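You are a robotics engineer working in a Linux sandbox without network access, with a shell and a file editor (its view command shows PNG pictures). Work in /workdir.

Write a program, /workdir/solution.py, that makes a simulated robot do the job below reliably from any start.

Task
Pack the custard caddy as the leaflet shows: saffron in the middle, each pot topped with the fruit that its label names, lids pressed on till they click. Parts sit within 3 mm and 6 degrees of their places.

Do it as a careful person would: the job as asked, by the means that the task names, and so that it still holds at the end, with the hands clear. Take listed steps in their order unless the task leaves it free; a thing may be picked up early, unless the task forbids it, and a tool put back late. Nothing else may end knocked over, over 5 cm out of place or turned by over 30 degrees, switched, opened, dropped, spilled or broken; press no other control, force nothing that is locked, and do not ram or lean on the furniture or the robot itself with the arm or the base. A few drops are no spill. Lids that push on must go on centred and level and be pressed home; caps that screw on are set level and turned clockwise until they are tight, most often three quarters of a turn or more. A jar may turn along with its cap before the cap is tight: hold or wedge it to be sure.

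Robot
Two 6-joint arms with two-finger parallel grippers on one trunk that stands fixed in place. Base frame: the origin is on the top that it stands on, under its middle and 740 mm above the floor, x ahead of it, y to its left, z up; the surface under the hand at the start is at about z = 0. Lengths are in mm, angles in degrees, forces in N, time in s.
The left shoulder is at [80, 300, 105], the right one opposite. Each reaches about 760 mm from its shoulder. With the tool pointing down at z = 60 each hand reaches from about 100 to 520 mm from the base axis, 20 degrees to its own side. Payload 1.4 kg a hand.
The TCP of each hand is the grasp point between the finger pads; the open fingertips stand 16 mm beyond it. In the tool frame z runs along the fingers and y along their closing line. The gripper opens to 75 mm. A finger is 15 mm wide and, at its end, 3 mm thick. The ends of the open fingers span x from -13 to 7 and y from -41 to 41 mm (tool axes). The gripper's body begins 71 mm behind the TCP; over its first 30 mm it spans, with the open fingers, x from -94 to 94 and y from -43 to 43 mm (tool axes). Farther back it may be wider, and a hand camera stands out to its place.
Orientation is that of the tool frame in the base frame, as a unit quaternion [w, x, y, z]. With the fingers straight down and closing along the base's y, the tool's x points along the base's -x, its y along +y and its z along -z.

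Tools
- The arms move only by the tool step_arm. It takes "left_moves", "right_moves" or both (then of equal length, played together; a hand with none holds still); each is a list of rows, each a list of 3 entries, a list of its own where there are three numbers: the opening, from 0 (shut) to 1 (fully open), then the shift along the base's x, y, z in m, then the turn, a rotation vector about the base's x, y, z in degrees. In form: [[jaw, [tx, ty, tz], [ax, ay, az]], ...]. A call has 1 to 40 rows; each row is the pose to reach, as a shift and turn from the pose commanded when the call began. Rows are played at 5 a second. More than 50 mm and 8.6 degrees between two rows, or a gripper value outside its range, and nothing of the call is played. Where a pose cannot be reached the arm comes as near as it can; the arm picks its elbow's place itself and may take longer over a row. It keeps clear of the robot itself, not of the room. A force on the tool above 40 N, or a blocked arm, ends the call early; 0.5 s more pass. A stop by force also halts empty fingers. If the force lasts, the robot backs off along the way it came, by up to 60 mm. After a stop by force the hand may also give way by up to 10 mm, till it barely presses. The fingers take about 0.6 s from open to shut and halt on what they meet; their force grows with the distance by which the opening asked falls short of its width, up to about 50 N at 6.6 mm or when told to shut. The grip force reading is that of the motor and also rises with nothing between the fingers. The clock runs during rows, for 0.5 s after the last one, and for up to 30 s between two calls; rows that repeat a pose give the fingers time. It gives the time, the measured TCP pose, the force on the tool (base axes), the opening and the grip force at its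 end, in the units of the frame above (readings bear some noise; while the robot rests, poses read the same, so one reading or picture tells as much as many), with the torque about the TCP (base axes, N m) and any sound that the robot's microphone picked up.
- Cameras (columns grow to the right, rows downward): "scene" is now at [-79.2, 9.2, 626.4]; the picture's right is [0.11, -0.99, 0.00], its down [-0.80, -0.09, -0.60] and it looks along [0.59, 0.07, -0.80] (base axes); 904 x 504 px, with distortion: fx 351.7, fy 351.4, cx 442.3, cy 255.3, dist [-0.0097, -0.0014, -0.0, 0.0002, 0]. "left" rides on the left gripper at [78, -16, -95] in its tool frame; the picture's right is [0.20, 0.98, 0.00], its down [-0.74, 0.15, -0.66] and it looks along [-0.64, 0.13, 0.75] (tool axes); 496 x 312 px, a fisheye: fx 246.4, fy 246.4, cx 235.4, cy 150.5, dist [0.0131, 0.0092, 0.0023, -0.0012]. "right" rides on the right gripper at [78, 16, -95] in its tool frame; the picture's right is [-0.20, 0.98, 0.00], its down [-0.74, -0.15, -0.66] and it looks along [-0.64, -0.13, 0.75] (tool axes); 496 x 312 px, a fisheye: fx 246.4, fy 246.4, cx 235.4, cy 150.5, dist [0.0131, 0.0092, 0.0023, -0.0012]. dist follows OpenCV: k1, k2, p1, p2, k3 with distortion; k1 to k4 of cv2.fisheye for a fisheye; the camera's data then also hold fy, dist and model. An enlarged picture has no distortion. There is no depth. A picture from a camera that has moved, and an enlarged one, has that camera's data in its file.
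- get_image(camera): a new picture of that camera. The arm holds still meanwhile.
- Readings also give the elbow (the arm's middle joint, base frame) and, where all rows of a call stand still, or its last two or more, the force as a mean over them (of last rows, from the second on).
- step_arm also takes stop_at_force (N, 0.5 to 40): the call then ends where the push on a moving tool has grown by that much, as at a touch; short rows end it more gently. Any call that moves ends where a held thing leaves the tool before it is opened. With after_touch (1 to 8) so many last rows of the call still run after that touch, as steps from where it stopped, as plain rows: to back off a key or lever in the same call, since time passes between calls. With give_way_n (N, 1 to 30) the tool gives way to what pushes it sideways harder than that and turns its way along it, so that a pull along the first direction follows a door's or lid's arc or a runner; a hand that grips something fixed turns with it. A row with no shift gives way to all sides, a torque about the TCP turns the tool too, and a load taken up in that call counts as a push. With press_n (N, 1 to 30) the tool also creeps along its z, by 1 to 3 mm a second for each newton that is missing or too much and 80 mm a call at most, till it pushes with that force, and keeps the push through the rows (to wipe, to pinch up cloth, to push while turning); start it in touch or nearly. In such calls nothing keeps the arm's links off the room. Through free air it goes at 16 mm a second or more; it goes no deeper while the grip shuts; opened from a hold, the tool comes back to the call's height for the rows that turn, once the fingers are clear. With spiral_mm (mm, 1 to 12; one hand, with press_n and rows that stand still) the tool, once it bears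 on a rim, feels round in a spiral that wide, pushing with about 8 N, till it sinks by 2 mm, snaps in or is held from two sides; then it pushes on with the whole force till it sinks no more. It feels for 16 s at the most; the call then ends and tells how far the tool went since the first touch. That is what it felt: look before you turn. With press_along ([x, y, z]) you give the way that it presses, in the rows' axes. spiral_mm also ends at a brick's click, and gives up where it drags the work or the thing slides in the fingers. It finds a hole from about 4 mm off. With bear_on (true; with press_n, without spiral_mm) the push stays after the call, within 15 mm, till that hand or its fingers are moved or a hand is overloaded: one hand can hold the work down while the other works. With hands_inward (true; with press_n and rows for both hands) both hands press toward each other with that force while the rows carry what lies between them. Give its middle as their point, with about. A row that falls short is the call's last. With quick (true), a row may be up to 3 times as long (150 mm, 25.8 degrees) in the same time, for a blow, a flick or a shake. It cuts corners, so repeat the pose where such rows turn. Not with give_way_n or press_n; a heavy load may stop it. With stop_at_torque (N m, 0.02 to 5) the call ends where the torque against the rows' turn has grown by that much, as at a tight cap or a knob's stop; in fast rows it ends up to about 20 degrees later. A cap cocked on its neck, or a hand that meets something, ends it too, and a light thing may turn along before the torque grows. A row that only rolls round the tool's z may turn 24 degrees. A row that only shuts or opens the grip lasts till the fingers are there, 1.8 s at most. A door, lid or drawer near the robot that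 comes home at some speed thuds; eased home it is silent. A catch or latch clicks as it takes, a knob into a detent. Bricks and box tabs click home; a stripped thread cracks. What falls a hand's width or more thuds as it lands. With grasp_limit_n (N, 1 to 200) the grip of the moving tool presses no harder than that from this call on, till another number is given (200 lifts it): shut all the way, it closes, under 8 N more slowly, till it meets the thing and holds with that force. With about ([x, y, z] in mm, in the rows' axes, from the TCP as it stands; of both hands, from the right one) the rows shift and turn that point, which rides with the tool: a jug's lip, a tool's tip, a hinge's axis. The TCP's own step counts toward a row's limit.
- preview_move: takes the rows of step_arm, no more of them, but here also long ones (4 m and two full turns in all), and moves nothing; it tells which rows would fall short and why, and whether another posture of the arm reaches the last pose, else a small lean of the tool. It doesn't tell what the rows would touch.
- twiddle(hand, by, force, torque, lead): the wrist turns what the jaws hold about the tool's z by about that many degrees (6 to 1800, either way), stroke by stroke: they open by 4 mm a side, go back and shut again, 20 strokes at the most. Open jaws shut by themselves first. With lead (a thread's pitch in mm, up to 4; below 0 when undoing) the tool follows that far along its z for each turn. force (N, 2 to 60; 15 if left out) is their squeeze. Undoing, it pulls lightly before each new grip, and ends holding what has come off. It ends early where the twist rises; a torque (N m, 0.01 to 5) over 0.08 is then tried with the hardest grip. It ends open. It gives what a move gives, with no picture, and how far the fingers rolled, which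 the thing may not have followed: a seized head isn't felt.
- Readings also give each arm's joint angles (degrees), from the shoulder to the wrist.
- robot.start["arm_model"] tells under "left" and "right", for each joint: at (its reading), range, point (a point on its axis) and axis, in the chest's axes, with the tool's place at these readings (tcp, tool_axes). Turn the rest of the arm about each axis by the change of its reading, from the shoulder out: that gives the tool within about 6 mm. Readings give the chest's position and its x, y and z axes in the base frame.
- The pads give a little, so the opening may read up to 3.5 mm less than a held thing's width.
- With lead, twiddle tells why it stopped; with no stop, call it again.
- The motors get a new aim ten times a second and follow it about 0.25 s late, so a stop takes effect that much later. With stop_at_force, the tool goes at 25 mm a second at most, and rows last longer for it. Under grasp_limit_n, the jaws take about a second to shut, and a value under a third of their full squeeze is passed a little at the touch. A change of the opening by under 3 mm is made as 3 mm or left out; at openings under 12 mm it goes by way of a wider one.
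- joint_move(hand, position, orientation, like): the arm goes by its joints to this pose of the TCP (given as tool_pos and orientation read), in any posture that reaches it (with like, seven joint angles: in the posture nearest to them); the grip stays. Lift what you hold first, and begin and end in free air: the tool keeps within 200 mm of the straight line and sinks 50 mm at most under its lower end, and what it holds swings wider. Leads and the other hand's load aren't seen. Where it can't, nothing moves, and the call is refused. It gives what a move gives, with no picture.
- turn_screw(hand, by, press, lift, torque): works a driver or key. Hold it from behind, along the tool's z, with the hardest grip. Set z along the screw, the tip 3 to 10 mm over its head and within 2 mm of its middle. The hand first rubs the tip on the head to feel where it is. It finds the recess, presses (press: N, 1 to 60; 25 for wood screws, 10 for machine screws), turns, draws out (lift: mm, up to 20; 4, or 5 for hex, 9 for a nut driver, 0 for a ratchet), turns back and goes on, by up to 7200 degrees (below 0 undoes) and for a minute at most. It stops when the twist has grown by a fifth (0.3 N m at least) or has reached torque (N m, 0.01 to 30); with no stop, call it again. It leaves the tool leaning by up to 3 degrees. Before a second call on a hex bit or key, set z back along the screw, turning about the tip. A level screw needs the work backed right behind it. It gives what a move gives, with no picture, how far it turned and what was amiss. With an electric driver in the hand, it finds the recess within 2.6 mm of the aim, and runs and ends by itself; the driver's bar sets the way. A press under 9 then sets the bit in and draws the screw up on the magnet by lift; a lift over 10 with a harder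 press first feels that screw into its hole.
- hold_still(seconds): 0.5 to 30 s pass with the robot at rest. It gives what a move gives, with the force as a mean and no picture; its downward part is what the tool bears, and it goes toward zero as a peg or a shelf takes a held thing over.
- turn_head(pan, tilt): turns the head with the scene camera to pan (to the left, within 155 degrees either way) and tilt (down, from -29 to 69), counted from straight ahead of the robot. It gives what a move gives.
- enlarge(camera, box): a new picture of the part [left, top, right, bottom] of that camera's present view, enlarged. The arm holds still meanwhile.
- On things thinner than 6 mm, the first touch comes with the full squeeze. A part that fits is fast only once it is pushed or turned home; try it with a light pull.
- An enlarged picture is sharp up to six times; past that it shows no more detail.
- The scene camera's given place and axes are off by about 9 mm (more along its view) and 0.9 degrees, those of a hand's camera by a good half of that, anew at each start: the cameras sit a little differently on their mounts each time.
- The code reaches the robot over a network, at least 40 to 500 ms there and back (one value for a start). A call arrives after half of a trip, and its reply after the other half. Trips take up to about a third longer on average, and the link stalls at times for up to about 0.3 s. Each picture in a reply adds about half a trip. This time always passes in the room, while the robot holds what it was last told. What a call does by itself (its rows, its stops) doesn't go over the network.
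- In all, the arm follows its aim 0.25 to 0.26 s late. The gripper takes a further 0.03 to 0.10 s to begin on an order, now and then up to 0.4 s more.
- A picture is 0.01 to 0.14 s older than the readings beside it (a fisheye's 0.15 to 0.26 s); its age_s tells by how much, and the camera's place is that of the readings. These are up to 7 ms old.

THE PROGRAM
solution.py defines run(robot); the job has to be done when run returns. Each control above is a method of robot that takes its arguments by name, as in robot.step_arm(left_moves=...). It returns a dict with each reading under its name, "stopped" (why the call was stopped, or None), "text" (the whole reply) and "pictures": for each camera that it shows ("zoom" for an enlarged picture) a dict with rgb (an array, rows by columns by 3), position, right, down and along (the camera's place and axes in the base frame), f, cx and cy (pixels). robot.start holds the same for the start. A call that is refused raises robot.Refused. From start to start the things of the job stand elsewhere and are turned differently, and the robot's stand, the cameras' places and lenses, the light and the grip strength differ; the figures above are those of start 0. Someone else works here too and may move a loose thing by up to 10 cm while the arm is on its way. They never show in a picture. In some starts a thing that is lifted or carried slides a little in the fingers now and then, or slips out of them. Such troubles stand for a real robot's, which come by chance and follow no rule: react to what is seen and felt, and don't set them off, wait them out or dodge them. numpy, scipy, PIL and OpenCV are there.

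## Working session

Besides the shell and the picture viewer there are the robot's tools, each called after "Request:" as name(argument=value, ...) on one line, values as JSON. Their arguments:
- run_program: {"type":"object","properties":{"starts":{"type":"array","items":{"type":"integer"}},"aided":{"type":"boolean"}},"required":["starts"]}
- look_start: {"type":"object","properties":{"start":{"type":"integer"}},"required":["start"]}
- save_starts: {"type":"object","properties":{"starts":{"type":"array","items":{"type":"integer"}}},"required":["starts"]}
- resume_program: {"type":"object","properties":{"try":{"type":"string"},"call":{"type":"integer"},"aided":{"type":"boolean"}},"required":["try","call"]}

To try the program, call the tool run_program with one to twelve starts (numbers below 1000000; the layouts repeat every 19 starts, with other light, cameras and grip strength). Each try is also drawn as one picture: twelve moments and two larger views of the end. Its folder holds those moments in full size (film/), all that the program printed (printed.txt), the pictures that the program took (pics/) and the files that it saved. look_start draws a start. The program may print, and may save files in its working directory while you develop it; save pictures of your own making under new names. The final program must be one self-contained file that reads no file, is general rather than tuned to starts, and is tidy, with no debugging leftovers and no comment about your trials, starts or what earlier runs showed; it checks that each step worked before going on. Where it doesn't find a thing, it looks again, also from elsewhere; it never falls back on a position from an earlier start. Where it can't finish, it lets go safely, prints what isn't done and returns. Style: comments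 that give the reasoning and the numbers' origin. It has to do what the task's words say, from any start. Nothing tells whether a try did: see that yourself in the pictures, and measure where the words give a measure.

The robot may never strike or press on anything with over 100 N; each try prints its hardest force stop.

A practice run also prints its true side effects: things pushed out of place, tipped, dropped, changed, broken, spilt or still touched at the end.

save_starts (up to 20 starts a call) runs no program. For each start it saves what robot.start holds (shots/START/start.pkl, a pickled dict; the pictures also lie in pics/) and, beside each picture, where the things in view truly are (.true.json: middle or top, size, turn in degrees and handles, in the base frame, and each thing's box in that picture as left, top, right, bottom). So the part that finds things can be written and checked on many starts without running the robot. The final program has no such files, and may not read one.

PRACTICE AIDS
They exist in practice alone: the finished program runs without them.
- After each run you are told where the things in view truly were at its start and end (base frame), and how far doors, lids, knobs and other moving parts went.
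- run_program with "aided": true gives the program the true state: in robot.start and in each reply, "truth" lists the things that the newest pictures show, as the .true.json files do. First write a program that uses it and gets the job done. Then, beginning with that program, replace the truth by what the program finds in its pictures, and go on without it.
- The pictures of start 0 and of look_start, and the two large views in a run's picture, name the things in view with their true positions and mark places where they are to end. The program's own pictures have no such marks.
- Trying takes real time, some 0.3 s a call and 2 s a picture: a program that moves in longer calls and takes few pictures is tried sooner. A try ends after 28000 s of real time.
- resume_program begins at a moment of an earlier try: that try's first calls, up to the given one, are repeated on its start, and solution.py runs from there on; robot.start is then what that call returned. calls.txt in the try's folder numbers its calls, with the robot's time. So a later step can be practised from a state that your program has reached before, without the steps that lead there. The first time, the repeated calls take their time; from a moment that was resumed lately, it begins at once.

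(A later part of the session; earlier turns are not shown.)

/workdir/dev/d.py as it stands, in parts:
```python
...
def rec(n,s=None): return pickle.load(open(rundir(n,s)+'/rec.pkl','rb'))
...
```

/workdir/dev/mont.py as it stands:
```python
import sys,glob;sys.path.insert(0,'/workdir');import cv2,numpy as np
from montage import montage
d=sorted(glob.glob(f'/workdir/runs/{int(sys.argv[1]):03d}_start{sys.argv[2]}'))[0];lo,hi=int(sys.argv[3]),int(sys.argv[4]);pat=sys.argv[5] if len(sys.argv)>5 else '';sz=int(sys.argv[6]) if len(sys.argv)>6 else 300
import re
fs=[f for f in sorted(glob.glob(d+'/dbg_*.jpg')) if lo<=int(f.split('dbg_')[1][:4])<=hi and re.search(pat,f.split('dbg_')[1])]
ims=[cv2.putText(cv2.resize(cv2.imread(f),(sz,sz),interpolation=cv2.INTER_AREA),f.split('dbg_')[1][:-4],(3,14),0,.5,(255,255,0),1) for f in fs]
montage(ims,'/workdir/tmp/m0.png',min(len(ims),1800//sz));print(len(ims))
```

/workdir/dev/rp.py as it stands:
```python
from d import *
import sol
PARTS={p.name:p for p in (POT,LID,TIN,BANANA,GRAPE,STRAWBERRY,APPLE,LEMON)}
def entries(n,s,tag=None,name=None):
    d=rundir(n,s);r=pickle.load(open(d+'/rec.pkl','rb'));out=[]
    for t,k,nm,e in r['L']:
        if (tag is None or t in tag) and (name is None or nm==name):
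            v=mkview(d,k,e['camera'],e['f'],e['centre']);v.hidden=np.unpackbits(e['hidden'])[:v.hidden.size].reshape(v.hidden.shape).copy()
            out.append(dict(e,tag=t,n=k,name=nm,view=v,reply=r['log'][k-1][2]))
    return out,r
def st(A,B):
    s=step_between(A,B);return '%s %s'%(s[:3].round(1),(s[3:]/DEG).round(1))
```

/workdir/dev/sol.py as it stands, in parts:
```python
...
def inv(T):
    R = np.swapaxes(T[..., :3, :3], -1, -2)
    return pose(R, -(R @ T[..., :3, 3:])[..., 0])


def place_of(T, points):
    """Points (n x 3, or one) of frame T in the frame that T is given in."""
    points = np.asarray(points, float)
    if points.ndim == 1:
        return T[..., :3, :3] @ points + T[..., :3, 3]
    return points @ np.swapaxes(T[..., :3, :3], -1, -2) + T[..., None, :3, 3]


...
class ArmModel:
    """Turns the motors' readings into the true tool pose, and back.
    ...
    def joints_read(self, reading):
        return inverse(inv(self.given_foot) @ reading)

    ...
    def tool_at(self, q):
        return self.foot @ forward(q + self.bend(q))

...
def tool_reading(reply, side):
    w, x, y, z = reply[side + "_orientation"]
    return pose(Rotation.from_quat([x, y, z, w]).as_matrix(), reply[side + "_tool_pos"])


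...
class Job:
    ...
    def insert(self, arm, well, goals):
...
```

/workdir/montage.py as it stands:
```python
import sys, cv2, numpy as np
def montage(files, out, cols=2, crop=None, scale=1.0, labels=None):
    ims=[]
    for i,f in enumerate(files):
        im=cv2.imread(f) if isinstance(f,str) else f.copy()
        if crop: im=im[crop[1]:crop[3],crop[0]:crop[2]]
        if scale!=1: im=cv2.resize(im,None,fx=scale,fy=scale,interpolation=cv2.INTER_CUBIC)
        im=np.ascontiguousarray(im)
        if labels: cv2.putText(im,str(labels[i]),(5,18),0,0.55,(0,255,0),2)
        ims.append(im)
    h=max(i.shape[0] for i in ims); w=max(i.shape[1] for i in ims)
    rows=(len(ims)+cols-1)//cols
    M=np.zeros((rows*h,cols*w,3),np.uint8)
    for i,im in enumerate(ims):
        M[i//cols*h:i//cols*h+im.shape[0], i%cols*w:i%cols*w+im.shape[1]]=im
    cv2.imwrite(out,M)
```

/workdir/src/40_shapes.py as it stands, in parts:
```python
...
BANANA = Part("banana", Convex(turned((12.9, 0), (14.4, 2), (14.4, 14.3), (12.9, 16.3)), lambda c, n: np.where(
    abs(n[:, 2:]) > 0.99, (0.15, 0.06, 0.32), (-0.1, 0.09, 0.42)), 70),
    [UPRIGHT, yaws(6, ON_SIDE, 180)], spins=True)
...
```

```bash
cd /workdir && cut -c1-190 runs/015_start0/trace.txt | head -150
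```

```text
13 survey cad[377,15,14] pot[434,274,37] pot[446,456,27] pot[270,403,36] pot[335,274,37] app[357,-176,21] ban[255,222,14] str[217,-126,14] tin[524,367,24] gra[508,-254,17] lem[384,185,20] li
16 caddy caddy sc 0.87 sh 0.85 d [-23.5  -9.3   7.5] [-1.4 -0.4 -0.7] tilt 1
19 caddy caddy sc 0.85 sh 0.83 d [ 0.3 -5.6 -0.9] [-1.2  0.2 -0. ] tilt 1
21 caddy caddy sc 0.85 sh 0.86 d [-0.5  1.3 -0.8] [-0.4 -0.1  0.3] tilt 0
24 caddy caddy sc 0.88 sh 0.86 d [-0.4 -0.   0.9] [ 0.1  0.2 -0.2] tilt 0
26 caddy caddy sc 0.80 sh 0.87 d [2.  0.3 0.8] [-0.2 -0.2  0.3] tilt 0
28 caddy caddy sc 0.82 sh 0.88 d [-1.3 -0.4 -1.4] [-0.1  0.1 -0. ] tilt 0
30 caddy caddy sc 0.86 sh 0.90 d [0.3 0.2 0.3] [ 0.   0.  -0.1] tilt 0
32 caddy caddy sc 0.88 sh 0.83 d [ 1.1  0.9 -0.5] [-0.1 -0.   0.3] tilt 0
32 calibrated left fingers 0.89 resid [0.9 0.4 0.2 0.8 0.8 1.  0.6 0.8]
36 caddy caddy sc 0.81 sh 0.90 d [ -7.5  -4.3 -16.9] [-2.7  1.2  0.2] tilt 3
39 caddy caddy sc 0.88 sh 0.79 d [-0.2  0.7  2.1] [-0.2 -0.1  0.6] tilt 0
41 caddy caddy sc 0.91 sh 0.85 d [ 2.  -1.2 -0.5] [-0.   0.1 -0.4] tilt 0
43 caddy caddy sc 0.83 sh 0.87 d [ 0.1 -0.4  0.1] [-0.2 -0.   0. ] tilt 0
46 caddy caddy sc 0.93 sh 0.81 d [-0.8  0.   0.1] [0. 0. 0.] tilt 0
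48 caddy caddy sc 0.91 sh 0.83 d [ 0.8 -1.8 -0.3] [-0.2  0.  -0.3] tilt 0
51 caddy caddy sc 0.88 sh 0.81 d [0.  0.3 0.2] [ 0.  -0.1  0.1] tilt 0
53 caddy caddy sc 0.92 sh 0.87 d [ 0.9 -1.1 -0.2] [ 0.   0.  -0.3] tilt 0
53 calibrated right fingers 0.93 resid [0.8 0.3 0.4 0.4 0.7 0.4 0.1 0.7]
53 plan tin middle cost 5.4 left final True lean 38 at [524. 367.  24.]
56 inspect tin sc 0.50 sh 1.00 d [0.  0.5 0.2] [ 0.2 -0.8 -0.1] tilt 19
58 inspect tin sc 0.58 sh 1.00 d [-0.3  0.1  0.4] [-0.2  0.2  0.1] tilt 19
61 before grip [1.  0.4 0.7] [ 0.4 -0.2  0.2] F [-0.4, 1.4, -0.7] w 56.0   
62 gripped w 34.8 f 19.8
64 in hand tin sc 0.68 sh 0.78 d [ 0.  -0.1  0.8] [ 0.  -0.2 -0. ] tilt 19
67 in hand tin sc 0.60 sh 0.78 d [-0.1 -0.1  0. ] [-0.1  0.1  0. ] tilt 1
68 caddy caddy sc 0.77 sh 0.86 d [ 0.   0.5 -0.1] [0.  0.1 0.1] tilt 0
76 above [-0.3  0.4 -1.2] [0.3 0.2 0.1] F [-0.4, 1.1, 0.3] w 34.8 False  
77 in hand tin sc 0.62 sh 0.78 d [-0.2  0.1  0.1] [0. 0. 0.] tilt 0
78 caddy caddy sc 0.75 sh 0.85 d [-0.   0.9 -0.5] [0.  0.1 0.2] tilt 0
78 again [-0.1  0.4 -0.4]
82 down [ 1.1 -0.1  2.4] [ 0.  -0.1 -0. ] F [0.1, 0.2, 4.9] w 34.8 14.7  
83 down [ 0.1 -0.9  3.2] [ 0.1 -0.2 -0.3] F [-0.7, 0.3, 5.2] w 34.8 -1  
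86 caddy caddy sc 0.78 sh 0.87 d [ 0.9  1.5 -0.5] [0.  0.2 0.3] tilt 0
87 placed tin sc 0.39 sh 1.00 d [-0.1 -0.4  2.9] [-1.1 -0.   0. ] tilt 1 TRUE [366.0, 11.0, 31.0] yaw 73.0 tilt 0 z [11.0, 50.0] local [ 0.6  0.6 31. ]
87 plan pot banana cost 4.4 left final True lean 15 at [434. 274.  37.]
89 inspect pot sc 0.48 sh 1.00 d [-0.1  2.1 -0.3] [ 0.2 -0.7  0. ] tilt 0
91 inspect pot sc 0.45 sh 1.00 d [-0.2 -0.2 -0. ] [ 0.2  0.1 -0. ] tilt 0
93 before grip [-0.2  0.  -0.3] [ 0.1  0.3 -0.2] F [-0.8, 1.0, -0.5] w 74.8   
94 gripped w 55.5 f 17.8
96 in hand pot sc 0.56 sh 0.78 d [0.2 0.  0.4] [ 0.1  0.2 -0. ] tilt 1
98 in hand pot sc 0.40 sh 0.77 d [-0.2  0.   0.2] [ 0.3  0.3 -0. ] tilt 1
99 caddy caddy sc 0.88 sh 0.58 d [ 0.2 -0.4  0. ] [-0.1  0.1  0. ] tilt 0
107 above [-1.5  1.6  0.4] [0.4 0.2 0.1] F [-0.1, 0.3, -2.2] w 55.5 False  
108 in hand pot sc 0.37 sh 0.77 d [0. 0. 0.] [ 0.  -0.1  0. ] tilt 0
109 caddy caddy sc 0.88 sh 0.56 d [0.9 0.1 0.1] [-0.   0.1  0.2] tilt 0
109 again [0.9 0.7 0. ]
118 down [-0.1  0.4 -0.3] [-0.   0.1  0. ] F [1.1, -2.2, -1.3] w 55.5 14.7  
119 down [-0.8  0.1  3.6] [-0.   0.1 -0.1] F [2.3, -0.9, 0.0] w 55.5 -1  
122 caddy caddy sc 0.90 sh 0.56 d [ 1.4  0.6 -0. ] [-0.1  0.1  0.3] tilt 0
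123 placed pot sc 0.47 sh 1.00 d [-0.4  0.1  2.2] [ 0.2 -0.   0. ] tilt 0 TRUE [407.0, -45.0, 38.0] yaw 51.0 tilt 0 z [11.0, 64.0] local [50.3 49.  38. ]
123 plan pot apple cost 3.9 left final True lean 15 at [446. 456.  27.]
125 inspect pot sc 0.48 sh 1.00 d [-1.9  3.5  1.5] [ 1.4 -0.3  0. ] tilt 1
127 inspect pot sc 0.39 sh 1.00 d [ 0.2 -0.4 -0.5] [-0.8  0.3  0. ] tilt 0
130 before grip [ 0.6  0.5 -0.1] [-0.1  0.1 -0. ] F [0.1, 0.0, -1.3] w 75.0   
131 gripped w 55.5 f 18.9
133 in hand pot sc 0.52 sh 0.78 d [0.1 0.2 0.3] [ 0.5  0.1 -0. ] tilt 1
136 in hand pot sc 0.46 sh 0.78 d [-0.1 -0.   0. ] [ 0.   0.1 -0. ] tilt 1
137 caddy caddy sc 0.88 sh 0.44 d [-0.1  0.  -0.1] [-0.  -0.1 -0. ] tilt 0
145 above [-0.1  0.8  0.9] [ 0.2 -0.2  0. ] F [-1.4, 0.9, -2.5] w 55.5 False  
146 in hand pot sc 0.47 sh 0.77 d [-0.  -0.1 -0. ] [0.1 0.  0. ] tilt 0
147 caddy caddy sc 0.87 sh 0.43 d [ 0.4  0.4 -0.2] [-0.  -0.1  0.1] tilt 0
147 again [ 0.3  0.5 -0.1]
149 down [-0.6 -0.1 -1.3] [ 0.1 -0.  -0.1] F [-0.6, 0.9, -1.6] w 55.5 14.7  
150 down [-0.3  0.8  2.7] [ 0.1 -0.   0.1] F [2.5, -2.5, 3.5] w 55.5 -1  
153 caddy caddy sc 0.86 sh 0.41 d [ 1.1  0.9 -0.5] [-0.  -0.   0.2] tilt 0
154 placed pot sc 0.44 sh 1.00 d [-0.6  0.3  2.3] [ 0.3 -0.1 -0. ] tilt 0 TRUE [421.0, 54.0, 38.0] yaw -46.0 tilt 0 z [11.0, 64.0] local [-49.7  49.1  38. ]
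154 plan pot grape cost 3.7 left final True lean 8 at [335. 274.  37.]
156 inspect pot sc 0.49 sh 1.00 d [-0.8  1.5  0.6] [0.2 0.3 0. ] tilt 1
158 inspect pot sc 0.43 sh 1.00 d [ 0.1  0.2 -1.1] [ 0.3 -0.4 -0. ] tilt 0
160 before grip [ 0.8  0.  -0.9] [-0.1 -0.  -0. ] F [-0.9, 0.1, -0.3] w 75.0   
161 gripped w 55.5 f 17.3
163 in hand pot sc 0.49 sh 0.77 d [-0.  -0.1  0.2] [ 0.3 -0.  -0. ] tilt 1
165 in hand pot sc 0.42 sh 0.75 d [-0.1  0.2  0.1] [-0.6 -0.4  0. ] tilt 0
166 caddy caddy sc 0.90 sh 0.56 d [-0.3 -0.7 -0.2] [-0.   0.2  0. ] tilt 0
170 above [-0.2 -0.4 -0.4] [0.  0.1 0. ] F [0.4, -1.1, -2.3] w 55.5 True  
171 in hand pot sc 0.41 sh 0.74 d [ 0.  -0.1 -0. ] [ 0.2  0.1 -0. ] tilt 0
172 caddy caddy sc 0.90 sh 0.55 d [ 0.6 -0.  -0.4] [0.  0.2 0.2] tilt 0
172 again [ 1.   0.5 -0.2]
175 down [-0.2  1.3 -0.5] [-0.  -0.1 -0.2] F [0.7, -1.0, 0.0] w 55.5 14.7  
176 down [-1.   0.3  2.7] [ 0.1  0.1 -0.1] F [1.2, -0.8, 4.0] w 55.5 -1  
179 caddy caddy sc 0.89 sh 0.57 d [ 0.6 -0.  -0.5] [-0.1  0.2  0.1] tilt 0
180 placed pot sc 0.42 sh 1.00 d [ 0.3 -0.   1.5] [-0.4 -0.4  0. ] tilt 1 TRUE [308.0, -30.0, 38.0] yaw 36.0 tilt 0 z [11.0, 64.0] local [ 49.2 -51.1  38. ]
180 plan pot strawberry cost 3.5 left final True lean 8 at [270. 403.  36.]
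182 inspect pot sc 0.47 sh 1.00 d [-1.6  2.   0.8] [0.2 0.2 0. ] tilt 1
184 inspect pot sc 0.40 sh 1.00 d [ 0.1  0.  -0.1] [ 0.3 -0.   0. ] tilt 1
187 before grip [ 0.6  0.7 -0.9] [ 0.3 -0.3  0.1] F [0.4, -0.1, 0.3] w 74.5   
188 gripped w 55.5 f 18.9
190 in hand pot sc 0.50 sh 0.75 d [-0.1  0.7  0.1] [ 1.  -0.1 -0. ] tilt 0
193 in hand pot sc 0.43 sh 0.75 d [-0.   0.1 -0. ] [0.3 0.  0. ] tilt 1
194 caddy caddy sc 0.85 sh 0.37 d [-0.3 -0.1 -0.5] [-0. -0.  0.] tilt 0
200 above [ 0.2  0.  -0.3] [-0.1 -0.1 -0.1] F [-0.6, -0.5, -2.2] w 55.5 True  
201 in hand pot sc 0.41 sh 0.75 d [ 0. -0. -0.] [-0. -0. -0.] tilt 0
202 caddy caddy sc 0.81 sh 0.35 d [ 0.6  1.  -0.4] [0.  0.  0.2] tilt 0
202 again [0.6 1.  0.2]
211 down [-0.3 -0.1  0.8] [ 0.   0.2 -0.2] F [0.9, -1.1, -1.0] w 55.5 14.7  
212 down [-0.2 -0.1  2.5] [-0.  -0.1 -0.1] F [0.5, -0.3, 2.9] w 55.5 -1  
215 caddy caddy sc 0.85 sh 0.40 d [ 0.6  1.1 -0.5] [ 0.1 -0.   0.2] tilt 0
216 placed pot sc 0.52 sh 1.00 d [-0.2  0.3  2.5] [0.1 0.2 0. ] tilt 0 TRUE [323.0, 69.0, 38.0] yaw -179.0 tilt 0 z [11.0, 64.0] local [-50.9 -50.   38. ]
216 plan apple apple cost 17.1 right final False lean 8 at [ 357. -176.   21.]
219 inspect apple sc 0.93 sh 1.00 d [-0.1  0.3  1.4] [-0.5 -0.2 -0.2] tilt 1
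221 inspect apple sc 0.93 sh 1.00 d [ 0.8 -0.8 -0.4] [-0.3 -0.1 -0.3] tilt 1
225 before grip [-0.5  0.6 -0.3] [-0.1  0.2  0.2] F [0.0, -0.6, 0.1] w 56.0   
226 gripped w 35.8 f 3.8
228 in hand apple sc 0.94 sh 0.64 d [-1.7 -0.5 -0.2] [ 0.2  0.4 -0.4] tilt 1
231 in hand apple sc 0.93 sh 0.64 d [ 0.1 -0.3  0.3] [0.5 0.  0. ] tilt 1
234 plan apple apple cost 2.8 left final True lean 15 at [195.  -0.  12.]
237 inspect apple sc 0.81 sh 1.00 d [-0.9 -0.2  0.1] [ 1.6 -0.2  0.1] tilt 1
239 inspect apple sc 0.54 sh 1.00 d [ 0.2  0.7 -0.1] [ 0.2  0.  -0.1] tilt 2
242 before grip [ 0.4 -1.1 -0.7] [-0.1 -0.2  0.3] F [-0.4, -0.3, 0.1] w 56.5   
243 gripped w 35.5 f 6.6
245 in hand apple sc 0.46 sh 0.82 d [ 0.4  0.6 -1.1] [-0.4  0.2  0.1] tilt 1
248 in hand apple sc 0.05 sh 0.81 d [ 0.4 -0.6  0.5] [-0.2  0.   0.5] tilt 1
249 caddy caddy sc 0.81 sh 0.25 d [ 1.2  1.7 -0.8] [0.1 0.  0.3] tilt 0
257 above [ 0.7 -1.1 -0.6] [-0.1  0.1  0.1] F [-1.1, 0.3, -0.8] w 35.5 False  
258 in hand apple sc 0.03 sh 0.82 d [ 0.5 -0.2  0.5] [-0.1  0.1  0.2] tilt 0
259 caddy caddy sc 0.81 sh 0.24 d [-0.   0.3 -0.8] [0.  0.1 0.1] tilt 0
259 again [-1.  -1.5 -0.1]
268 down [-1.1  0.4 -0.6] [ 0.3  0.2 -0. ] F [1.3, -0.9, 3.0] w 35.5 4.5  
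271 caddy caddy sc 0.85 sh 0.27 d [ 0.8  1.  -0.3] [ 0.  -0.   0.1] tilt 0
272 placed apple sc 0.03 sh 1.00 d [-0.6  1.1 -0.4] [ 0.6  0.1 -0.5] tilt 1 TRUE [420.0, 55.0, 105.0] yaw -98.0 tilt 1 z [93.0, 116.0] local [-50.5  48.  105. ]
272 plan strawberry strawberry cost 3.6 left final True lean 8 at [ 217. -126.   14.]
275 inspect strawberry sc 0.71 sh 1.00 d [-2.7 -3.6 -2.9] [ 0.   0.  -2.3] tilt 0
277 inspect strawberry sc 0.69 sh 1.00 d [ 1.5  1.2 -0.3] [0.  0.  0.2] tilt 0
280 before grip [ 0.5  0.3 -1.2] [-0.   0.   0.2] F [0.1, -0.6, 0.5] w 51.0   
281 gripped w 29.8 f 3.8
283 in hand strawberry sc 0.53 sh 0.69 d [ 0.5 -0.   0.2] [-0.  -0.  -0.2] tilt 0
288 in hand strawberry sc 0.43 sh 0.69 d [-0.4  1.4  1.3] [-0.   0.  -0.2] tilt 0
289 caddy caddy sc 0.74 sh 0.46 d [-0.8  0.6 -0.1] [-0.   0.2  0.2] tilt 0
291 above [ 0.3  0.3 -0.3] [0.1 0.  0. ] F [0.3, 0.5, -0.2] w 29.8 True  
292 in hand strawberry sc 0.42 sh 0.71 d [-0.5  0.7 -0.7] [ 0. -0.  0.] tilt 0
293 caddy caddy sc 0.71 sh 0.44 d [-2.3 -0.9 -0.3] [-0.1  0.3 -0. ] tilt 0
293 again [-1.2 -1.2 -0.2]
296 down [ 0.5 -0.2 -1.7] [-0.2 -0.2 -0. ] F [-0.4, -0.3, 0.9] w 29.8 1  
299 caddy caddy sc 0.71 sh 0.48 d [-1.2  0.9 -0.3] [0.  0.2 0.2] tilt 0
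300 placed strawberry sc 0.42 sh 1.00 d [ 0.2 -1.8 -2. ] [-0.   0.  -1.3] tilt 0 TRUE [323.0, 65.0, 69.0] yaw -7.0 tilt 0 z [55.0, 84.0] local [-46.9 -49.5  69. ]
300 plan banana banana cost 4.6 left final True lean 22 at [255. 222.  14.]
302 inspect banana sc 0.86 sh 1.00 d [-2.4  1.3  4.4] [-0.2 -1.8 -0.2] tilt 34
304 inspect banana sc 0.84 sh 1.00 d [-0.8 -0.8 -1.6] [-0.9 -1.3 -0.7] tilt 35
305 before grip [0.8 0.9 0.4] [0.2 0.3 0.2] F [-0.7, -0.8, -0.4] w 48.8   
306 gripped w 24.0 f 4.6
Traceback (most recent call last):
  File "solution.py", line 1679, in run
    try: job.work()
         ~~~~~~~~^^
  File "solution.py", line 1637, in work
    self.pack(kind or FRUITS[well], well)
    ~~~~~~~~~^^^^^^^^^^^^^^^^^^^^^^^^^^^^
  File "solution.py", line 1621, in pack
    move = self.take(thing, well, move)
```

```bash
cd /workdir && cat dev/d.py dev/rec.py; ls runs/015_start0 | head -20; ls runs/015_start0/film
```

```text
import os;os.environ['OMP_NUM_THREADS']=os.environ['OPENBLAS_NUM_THREADS']='1'
import sys,pickle,glob,time,json
sys.path[:0]=['/workdir/dev','/workdir']
from sol import *
from montage import montage
np.set_printoptions(suppress=True,linewidth=170,precision=3)
def rundir(n,s=None): return sorted(glob.glob(f'/workdir/runs/{n:03d}_start{"*" if s is None else s}'))[0]
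def rec(n,s=None): return pickle.load(open(rundir(n,s)+'/rec.pkl','rb'))
import functools
@functools.lru_cache(None)
def picmap(d):
    log=pickle.load(open(d+'/rec.pkl','rb'))['log'];ns=[p['n'] for l in log for p in l[2]['pictures'].values()]
    fs=[f for f in sorted(glob.glob(d+'/pics/*.png'),key=lambda f:int(f.split('/')[-1].split('_')[0])) if '/000_' not in f]
    if len(fs)!=len(ns): print('picmap',len(fs),len(ns));fs=fs[-len(ns):]
    return dict(zip(ns,fs))
def rgb(d,n): return cv2.imread(picmap(d)[n])[...,::-1].copy()
def mkview(d,n,camera,f,centre,hidden=None):
    v=View({'rgb':rgb(d,n),'f':f,'cx':centre[0],'cy':centre[1]},camera)
    if hidden is not None: v.hidden=hidden.copy()
    return v
def draw(v,shape=None,T=None,scale=1,col=(0,255,0),im=None,gain=1):
    if im is None:
        im=cv2.resize(np.clip(v.rgb[...,::-1]*float(gain),0,255).astype(np.uint8),None,fx=scale,fy=scale,interpolation=cv2.INTER_AREA if scale<1 else cv2.INTER_CUBIC)
    if shape is not None:
        rows=shape.edges(place_of(inv(T),v.eye));P=v.project(place_of(T,rows[:,:3]));ok=v.shows(P)
        for p,o in zip((P+.5)*scale-.5,ok):
            if abs(p).max()<5000: cv2.circle(im,(int(p[0]*8),int(p[1]*8)),8,col if o else (255,0,0),-1,cv2.LINE_AA,3)
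    return im
"""dev recorder: exec'd into the solution namespace by experiments"""
import pickle as _pk, time as _tm, sys as _sys
class Rec:
    def __init__(s,robot):
        s._r=robot;s.start=robot.start;s.Refused=robot.Refused;s.log=[];s.n=0;s.truth=robot.start.get('truth')
    def __getattr__(s,name):
        f=getattr(s._r,name)
        def g(**kw):
            s.n+=1
            r=f(**kw)
            if r.get('truth'): s.truth=r['truth']
            q={k:v for k,v in r.items() if k!='pictures'}
            q['pictures']={c:{**{k:v for k,v in p.items() if k!='rgb'},'n':s.n} for c,p in (r.get('pictures') or {}).items()}
            for p in (r.get('pictures') or {}).values(): p['n']=s.n
            s.log.append((name,kw,q));return r
        return g
    def dump(s,**extra):
        _pk.dump(dict(start=s.start,log=s.log,**extra),open('rec.pkl','wb'))
calls.txt
dbg_0016_caddy_caddy.jpg
dbg_0019_caddy_caddy.jpg
dbg_0021_caddy_caddy.jpg
dbg_0024_caddy_caddy.jpg
dbg_0026_caddy_caddy.jpg
dbg_0028_caddy_caddy.jpg
dbg_0030_caddy_caddy.jpg
dbg_0032_caddy_caddy.jpg
dbg_0036_caddy_caddy.jpg
dbg_0039_caddy_caddy.jpg
dbg_0041_caddy_caddy.jpg
dbg_0043_caddy_caddy.jpg
dbg_0046_caddy_caddy.jpg
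dbg_0048_caddy_caddy.jpg
dbg_0051_caddy_caddy.jpg
dbg_0053_caddy_caddy.jpg
dbg_0056_inspect_tin.jpg
dbg_0058_inspect_tin.jpg
dbg_0064_inhand_tin.jpg
00_0s.png
01_21s.png
02_46s.png
03_73s.png
04_101s.png
05_127s.png
06_163s.png
07_204s.png
08_260s.png
09_321s.png
10_400s.png
11_479s.png
```

```bash
cd /workdir && python3 dev/mont.py 15 0 216 306 '' 300
```

```text
25
```

View /workdir/tmp/m0.png

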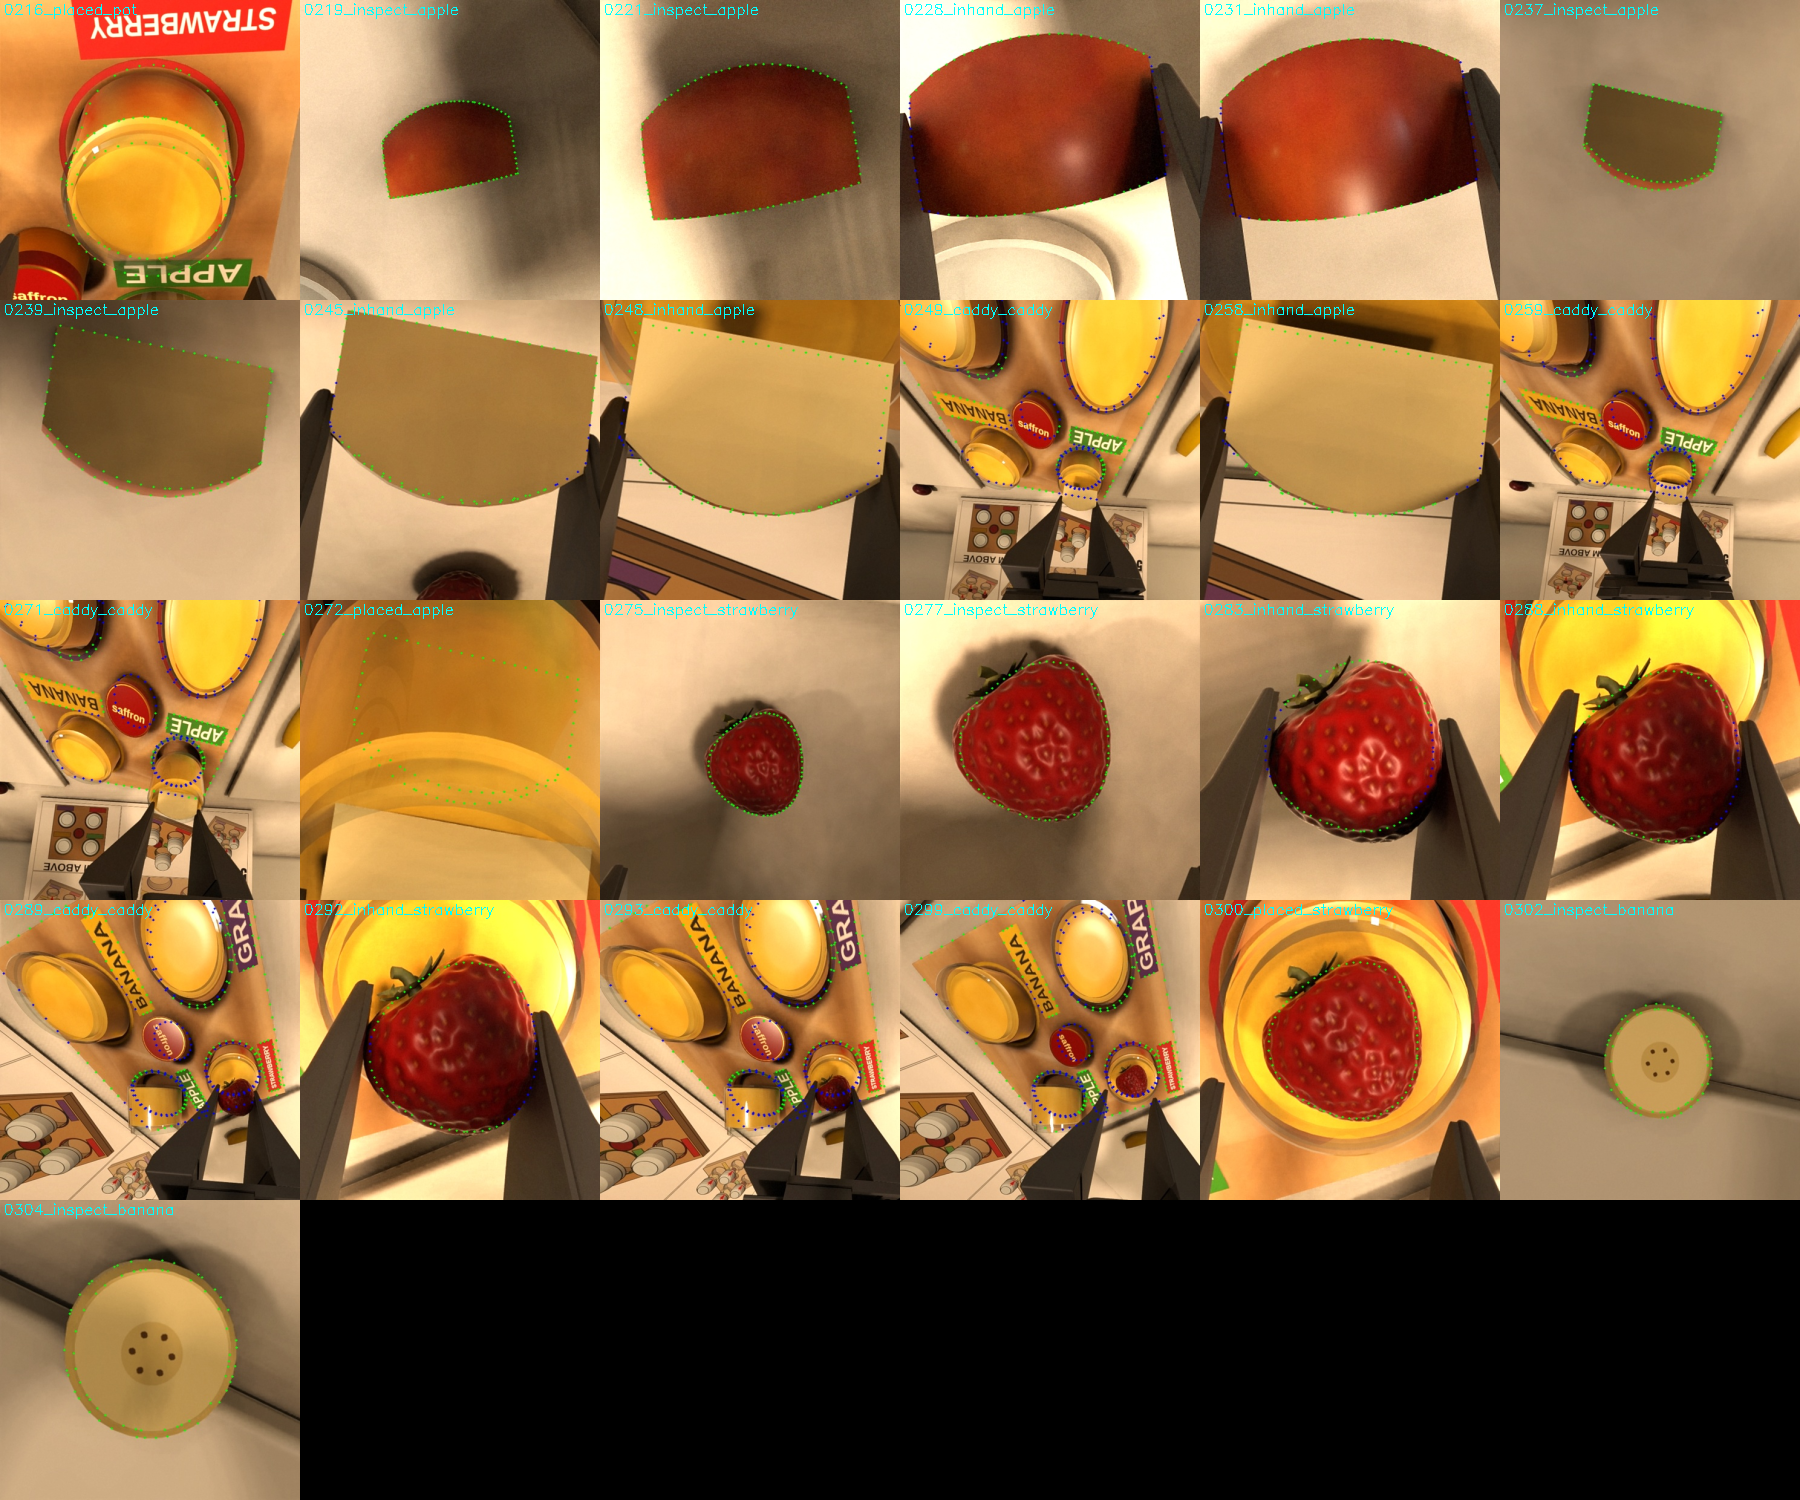

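```bash
cd /workdir && for s in 1 2 3 5 7; do echo "== $s"; grep -v "caddy caddy" runs/015_start$s/trace.txt | grep -v '^ ' | cut -c1-150 | tail -n +4 | tail -14; done; python3 - <<'E'
import sys,glob,cv2
sys.path.insert(0,'/workdir')
from montage import montage
ims=[]
for s in (1,2,3,7):
    fs=[f for f in sorted(glob.glob(f'/workdir/runs/015_start{s}/dbg_*inspect*.jpg'))][-2:]
    for f in fs: ims.append(cv2.putText(cv2.resize(cv2.imread(f),(400,400)),f'{s} '+f.split('dbg_')[1][:-4],(3,14),0,.5,(255,255,0),1))
montage(ims,'/workdir/tmp/m0.png',4)
E
```

```text
== 1
54 plan tin middle cost 3.9 left final True lean 15 at [227. 280.  29.]
57 inspect tin sc 0.36 sh 1.00 d [-1.2  0.8  0.9] [-0.  0. -0.] tilt 1
Traceback (most recent call last):
<run_path>.Trouble: the tin isn't where it was

== 2
67 in hand tin sc 0.50 sh 0.73 d [-1.1  0.4 -0.3] [0.3 0.7 0.2] tilt 20
70 in hand tin sc 0.48 sh 0.73 d [-0.3  0.   0.3] [ 0.2  0.1 -0. ] tilt 1
79 above [-0.4 -0.   0.1] [ 0.1 -0.   0.1] F [-0.3, -0.1, 0.1] w 34.8 False  
80 in hand tin sc 0.49 sh 0.73 d [ 0.1 -0.1 -0.1] [-0.1 -0.   0. ] tilt 0
81 again [-0.3  0.3  0. ]
82 down [-2.2 -0.1 -2.2] [-0.4  0.5 -0.1] F [4.2, 3.1, 1.1] w 34.8 14.7  
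83 down [-1.4 -0.7  5.4] [-0.3  0.4 -0.2] F [1.4, 2.0, 5.1] w 34.8 -1  
87 placed tin sc 0.36 sh 1.00 d [-0.1  0.1  4.3] [ 2.8 -2.1 -0. ] tilt 3 TRUE [338.0, -17.0, 31.0] yaw -79.0 tilt 0 z [11.0, 50.0] local [ 0.1  0.5 31
87 plan pot banana cost 4.8 left final True lean 22 at [338. 420.  33.]
90 inspect pot sc 0.47 sh 1.00 d [3.3 1.2 1.1] [ 0.2 -1.4  0.4] tilt 16
92 inspect pot sc 0.35 sh 1.00 d [ 0.7 -1.2  0.3] [ 0.1  0.1 -0. ] tilt 15
Traceback (most recent call last):
<run_path>.Trouble: the pot isn't where it was

== 3
65 in hand tin sc 0.50 sh 0.76 d [-0.5  0.3 -0.4] [ 0.1 -1.2 -0. ] tilt 2
68 in hand tin sc 0.47 sh 0.74 d [-0.1 -0.2 -0.2] [ 1.  -0.3 -0. ] tilt 1
77 above [ 0.6 -0.2 -0.1] [0.2 0.2 0.1] F [-1.8, 1.6, -0.4] w 34.3 False  
78 in hand tin sc 0.47 sh 0.74 d [-0.  -0.1 -0.1] [-0.2  0.1  0. ] tilt 0
79 again [ 0.9  1.4 -0.6]
88 down [-0.   0.2 -0.6] [ 0.2  0.1 -0. ] F [2.0, -2.7, 1.7] w 34.3 14.7  
89 down [-0.7  0.9  4.7] [0.2 0.1 0. ] F [3.1, -3.0, 5.1] w 34.3 -1  
93 placed tin sc 0.43 sh 1.00 d [-0.3  0.9  4.9] [-2.1 -1.8  0. ] tilt 3 TRUE [365.0, 14.0, 31.0] yaw -51.0 tilt 0 z [11.0, 50.0] local [-0.  -0.5 31.
93 plan pot banana cost 4.3 left final True lean 15 at [330. 265.  37.]
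95 inspect pot sc 0.44 sh 1.00 d [2.3 1.  0.3] [ 0.6  0.2 -0. ] tilt 1
97 inspect pot sc 0.35 sh 1.00 d [-1.1 -0.5  0.1] [-0.2  0.   0. ] tilt 1
Traceback (most recent call last):
<run_path>.Trouble: the pot isn't where it was

== 5
116 in hand pot sc 0.44 sh 0.75 d [ 0.  -0.  -0.1] [ 0.  0. -0.] tilt 0
117 again [-0.1 -0.   0.1]
123 down [-0.6  0.2  1. ] [-0.1 -0.  -0.2] F [0.0, 0.6, -1.1] w 55.5 14.7  
124 down [-0.9  0.5  3.8] [-0.3 -0.3  0.2] F [2.0, -2.1, 0.4] w 55.5 -1  
128 placed pot sc 0.42 sh 1.00 d [ 0.1 -0.1  2.1] [ 0.1 -0.1  0. ] tilt 0 TRUE [375.0, -97.0, 38.0] yaw 61.0 tilt 0 z [11.0, 64.0] local [ 49.2 -50.4 
128 plan pot strawberry cost 4.4 left final True lean 15 at [370. 342.  37.]
130 inspect pot sc 0.46 sh 1.00 d [-1.   2.5  0.5] [ 0.8 -0.3  0. ] tilt 0
132 inspect pot sc 0.41 sh 1.00 d [-0.2 -0.7  0.1] [0.2 0.1 0. ] tilt 1
133 before grip [-0.2  1.  -0.4] [-0.  -0.3 -0.4] F [0.7, -0.5, 1.5] w 74.9   
134 gripped w 55.5 f 16.2
136 in hand pot sc 0.55 sh 0.74 d [ 0.   1.5 -0. ] [-0.6  0.2  0. ] tilt 1
Traceback (most recent call last):
<run_path>.Trouble: the pot can't be set down from this grip

== 7
54 plan tin middle cost 3.8 left final True lean 15 at [229. 311.  29.]
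57 inspect tin sc 0.39 sh 1.00 d [-1.3  0.7  2.4] [ 0.4 -0.1  0. ] tilt 1
59 inspect tin sc 0.45 sh 1.00 d [ 0.   0.1 -0.3] [-0.6 -0.4 -0. ] tilt 1
68 before grip [-14.1  -2.   49.2] [ 0.3  0.9 -0.3] F [0.0, 0.0, 0.6] w 55.9   
69 gripped w 0.0 f 10.8
Traceback (most recent call last):
<run_path>.Trouble: the fingers missed the tin
```

View /workdir/tmp/m0.png

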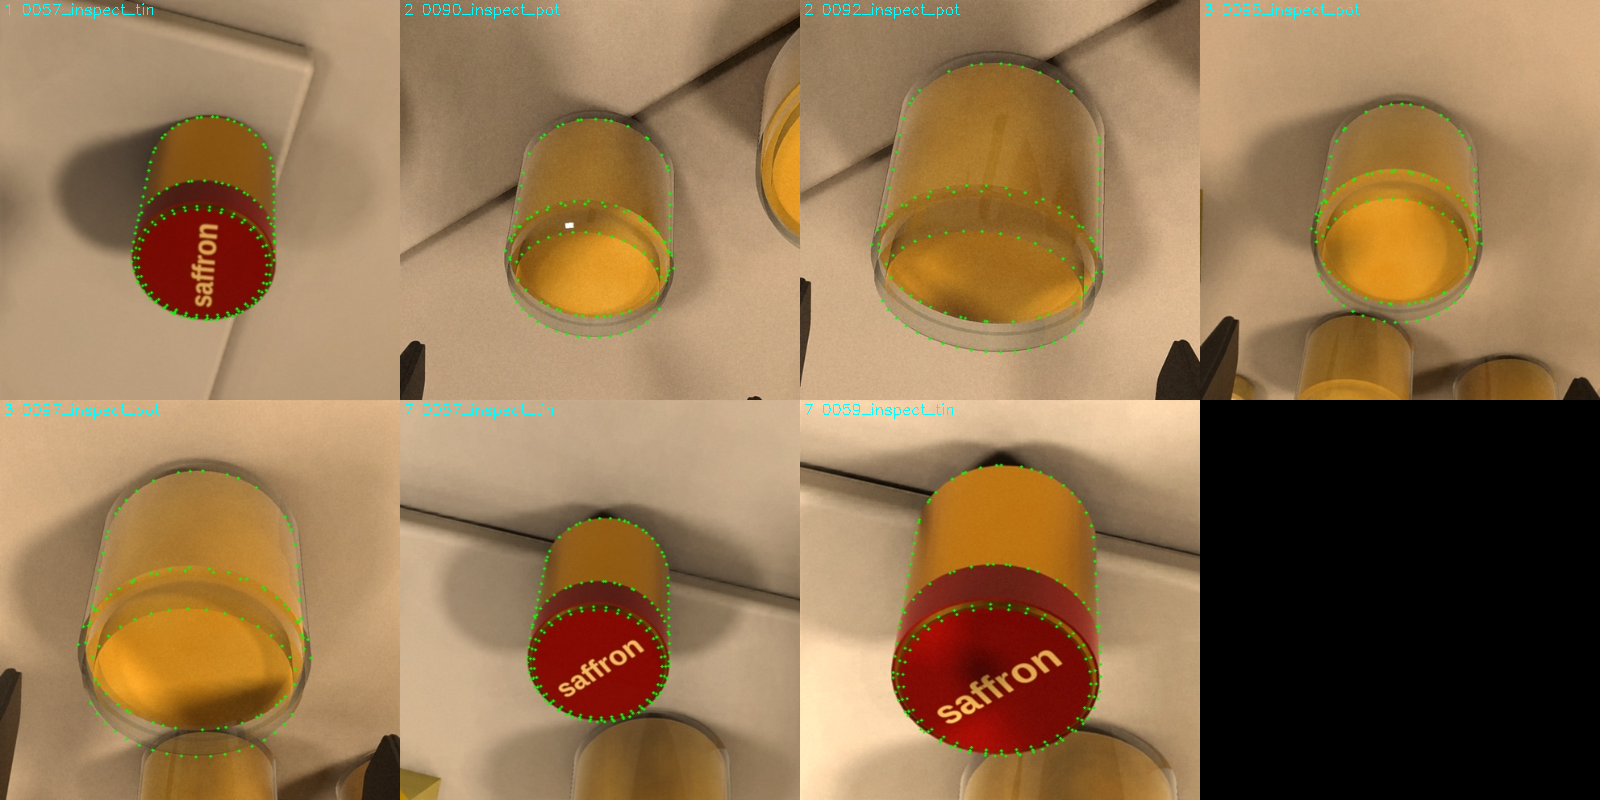

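```bash
cd /workdir && python3 - <<'E'
import sys;sys.path.insert(0,'dev')
from rp import *
r=rec(15,7)
for i in range(54,69):
    n,kw,q=r['log'][i]
    print(i+1,n,len(kw.get('left_moves',[])),np.round(kw.get('left_moves',[[0,[0,0,0],[0,0,0]]])[-1][1],4),q['left_tool_pos'],q['left_joint angles'],q['stopped'],q['left_force'])
print(r['log'][60][2]['text'])
print(r['log'][60][2].keys())
E
```

```text
55 step_arm 0 [0 0 0] [258.9, 376.0, 336.0] [-20.9, -25.1, 0.0, 79.5, 80.1, 89.9, -0.7] None [0.2, -0.3, 0.4]
56 step_arm 9 [-0.072 -0.078 -0.193] [185.5, 296.0, 145.9] [0.3, -35.5, 0.0, 123.3, 78.0, 88.5, -1.5] None [0.1, 0.6, 0.4]Traceback (most recent call last):
  File "<stdin>", line 6, in <module>
KeyError: 'left_tool_pos'
```

```bash
cd /workdir && python3 - <<'E'
import sys;sys.path.insert(0,'dev')
from rp import *
r=rec(15,7)
for i in range(55,63):
    n,kw,q=r['log'][i]
    if n=='step_arm': print(i+1,n,len(kw.get('left_moves',[])),np.round(kw.get('left_moves',[[0,[0,0,0],[0,0,0]]])[-1][1],4),q['left_tool_pos'],q['left_joint angles'],q['stopped'],q['left_force'])
print(r['log'][60][2]['text'][:1500])
print(r['log'][60][2].keys())
E
```

```text
56 step_arm 9 [-0.072 -0.078 -0.193] [185.5, 296.0, 145.9] [0.3, -35.5, 0.0, 123.3, 78.0, 88.5, -1.5] None [0.1, 0.6, 0.4]
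58 step_arm 4 [ 0.01   0.002 -0.046] [195.4, 296.8, 104.5] [0.6, -34.7, 0.0, 132.5, 68.4, 89.2, -0.9] None [0.5, -0.6, 0.9]
60 step_arm 10 [ 0.012  0.001 -0.051] [195.3, 296.7, 104.5] [0.7, -34.6, 0.0, 132.5, 68.4, 89.2, -0.8] None [0.3, -0.6, 0.0]
61 step_arm 10 [ 0.012  0.002 -0.051] [195.3, 296.7, 104.5] [0.7, -34.6, 0.0, 132.5, 68.4, 89.2, -0.8] None [0.4, 0.4, 0.7]
62 step_arm 10 [ 0.012  0.002 -0.051] [194.9, 296.8, 103.2] [0.6, -34.6, 0.0, 132.8, 68.3, 89.2, -0.9] None [0.4, -0.5, 0.7]
63 step_arm 10 [ 0.013  0.002 -0.05 ] [194.9, 296.8, 103.2] [0.6, -34.6, 0.0, 132.8, 68.3, 89.2, -0.9] None [-0.5, 0.1, 0.3]
t: 109.2
left_tool_pos: [195.3, 296.7, 104.5]
left_orientation: [0.12, 0.015, 0.993, -0.007]
left_force: [0.4, 0.4, 0.7]
left_wrist_torque: [-0.02, 0.05, 0.0]
left_gripper_width: 55.9
left_finger_force: 0.0
left_joint angles: [0.7, -34.6, 0.0, 132.5, 68.4, 89.2, -0.8]
left_elbow: [-70.1, 301.8, 321.9]
left hand out of reach, approached as far as the arm can: row 1 (row 1: the arm would meet the robot's body; short by 4.0 mm and 0.0 degrees)
right_tool_pos: [259.7, -375.0, 335.2]
right_orientation: [0.381, 0.163, 0.908, -0.068]
right_force: [0.4, 1.0, -1.4]
right_wrist_torque: [0.0, 0.0, -0.03]
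right_gripper_width: 74.9
right_finger_force: 0.0
right_joint angles: [-20.8, -25.1, 0.0, 79.7, 80.0, 89.6, -0.4]
right_elbow: [-26.1, -267.1, 344.1]
left joints allow a turn about the tool's z of: [0.0, -110.0]
chest position: [-0.0, -0.1, 105.0]
chest axes: [[1.0, 0.0, 0.0], [0.0, 1.0, 0.0], [0.0, 0.0, 1.0]]
head pan, tilt: [-0.1, 56.1]
dict_keys(['stopped', 'text', 't', 'left_tool_pos', 'left_orientation', 'left_force', 'left_wrist_torque', 'left_gripper_width', 'left_finger_force', 'left_joint angles', 'left_elbow', 'left hand out of reach, approached as far as the arm can', 'right_tool_pos', 'right_orientation', 'right_force', 'right_wrist_torque', 'right_gripper_width', 'right_finger_force', 'right_joint angles', 'right_elbow', "left joints allow a turn about the tool's z of", 'chest position', 'chest axes', 'head pan, tilt', 'truth', 'pictures'])
```

```bash
cd /workdir && ls runs/015_start0 | grep -v dbg_; ls runs/015_start0/film; python3 - <<'E'
import sys;sys.path.insert(0,'dev')
from rp import *
r=rec(15,0)
for i in range(300,306):
    n,kw,q=r['log'][i]
    if n=='step_arm': print(i+1,n,q['left_tool_pos'],q['left_orientation'],q['left_gripper_width'],q['left_finger_force'],q['left_force'])
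    print([ (x['centre'],x['tilt'],x['yaw'],x['foot_top_z']) for x in q.get('truth',[]) if 'banana' in x['name']])
E,_=entries(15,0,('inspect',),'banana')
m=ArmModel('left',*r['models']['left'])
for e in E: print(e['pose'].round(2), place_of(e['pose'],BANANA.solid.middle))
T=m.tool_at(m.joints_read(tool_reading(r['log'][304][2],'left')));print(T.round(2)); print((inv(E[-1]['pose'])@T).round(2))
print([x for x in r['log'][303][2]['truth'] if 'board' in x['name']])
E
```

```text
calls.txt
film
film.png
pics
printed.txt
rec.pkl
solution.py
trace.txt
00_0s.png
01_21s.png
02_46s.png
03_73s.png
04_101s.png
05_127s.png
06_163s.png
07_204s.png
08_260s.png
09_321s.png
10_400s.png
11_479s.png
301 step_arm [222.2, 209.3, 122.8] [0.092, -0.008, 0.996, -0.006] 48.8 0.1 [0.8, -0.8, 0.4]
[([239.0, 218.0, 14.0], 33, 166.0, [-2.0, 30.0])]
[([239.0, 218.0, 14.0], 33, 166.0, [-2.0, 30.0])]
303 step_arm [224.4, 218.9, 81.1] [0.116, -0.113, 0.985, -0.063] 48.8 0.0 [0.6, -1.2, 0.4]
[([239.0, 218.0, 14.0], 33, 166.0, [-2.0, 30.0])]
[([239.0, 218.0, 14.0], 33, 166.0, [-2.0, 30.0])]
305 step_arm [234.3, 215.7, 32.1] [0.12, -0.113, 0.984, -0.073] 48.8 0.1 [-0.7, -0.8, -0.4]
[([239.0, 218.0, 14.0], 33, 166.0, [-2.0, 30.0])]
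306 step_arm [232.4, 215.3, 29.3] [0.115, -0.114, 0.984, -0.076] 24.0 4.6 [-0.3, 0.2, 0.8]
[([239.0, 219.0, 14.0], 32, 167.0, [-2.0, 30.0])]
[[  0.83  -0.02  -0.56 257.63]
 [  0.     1.    -0.03 223.58]
 [  0.56   0.02   0.83  11.35]
 [  0.     0.     0.     1.  ]] [253.084 223.363  18.11 ]
[[  0.82  -0.    -0.58 257.01]
 [  0.     1.    -0.01 222.66]
 [  0.58   0.     0.82   9.84]
 [  0.     0.     0.     1.  ]] [252.308 222.612  16.501]
[[ -0.95  -0.22   0.23 249.82]
 [ -0.24   0.97  -0.09 224.51]
 [ -0.2   -0.14  -0.97  28.63]
 [  0.     0.     0.     1.  ]]
[[-0.89 -0.26 -0.37  4.96]
 [-0.24  0.97 -0.09  1.97]
 [ 0.39  0.01 -0.92 19.48]
 [ 0.    0.    0.    1.  ]]
[{'name': 'pot board', 'centre': [368.0, 275.0, 5.0], 'size': [260.0, 240.0, 10.0], 'yaw': -90.0, 'tilt': 0, 'foot_top_z': [0.0, 10.0]}]
```

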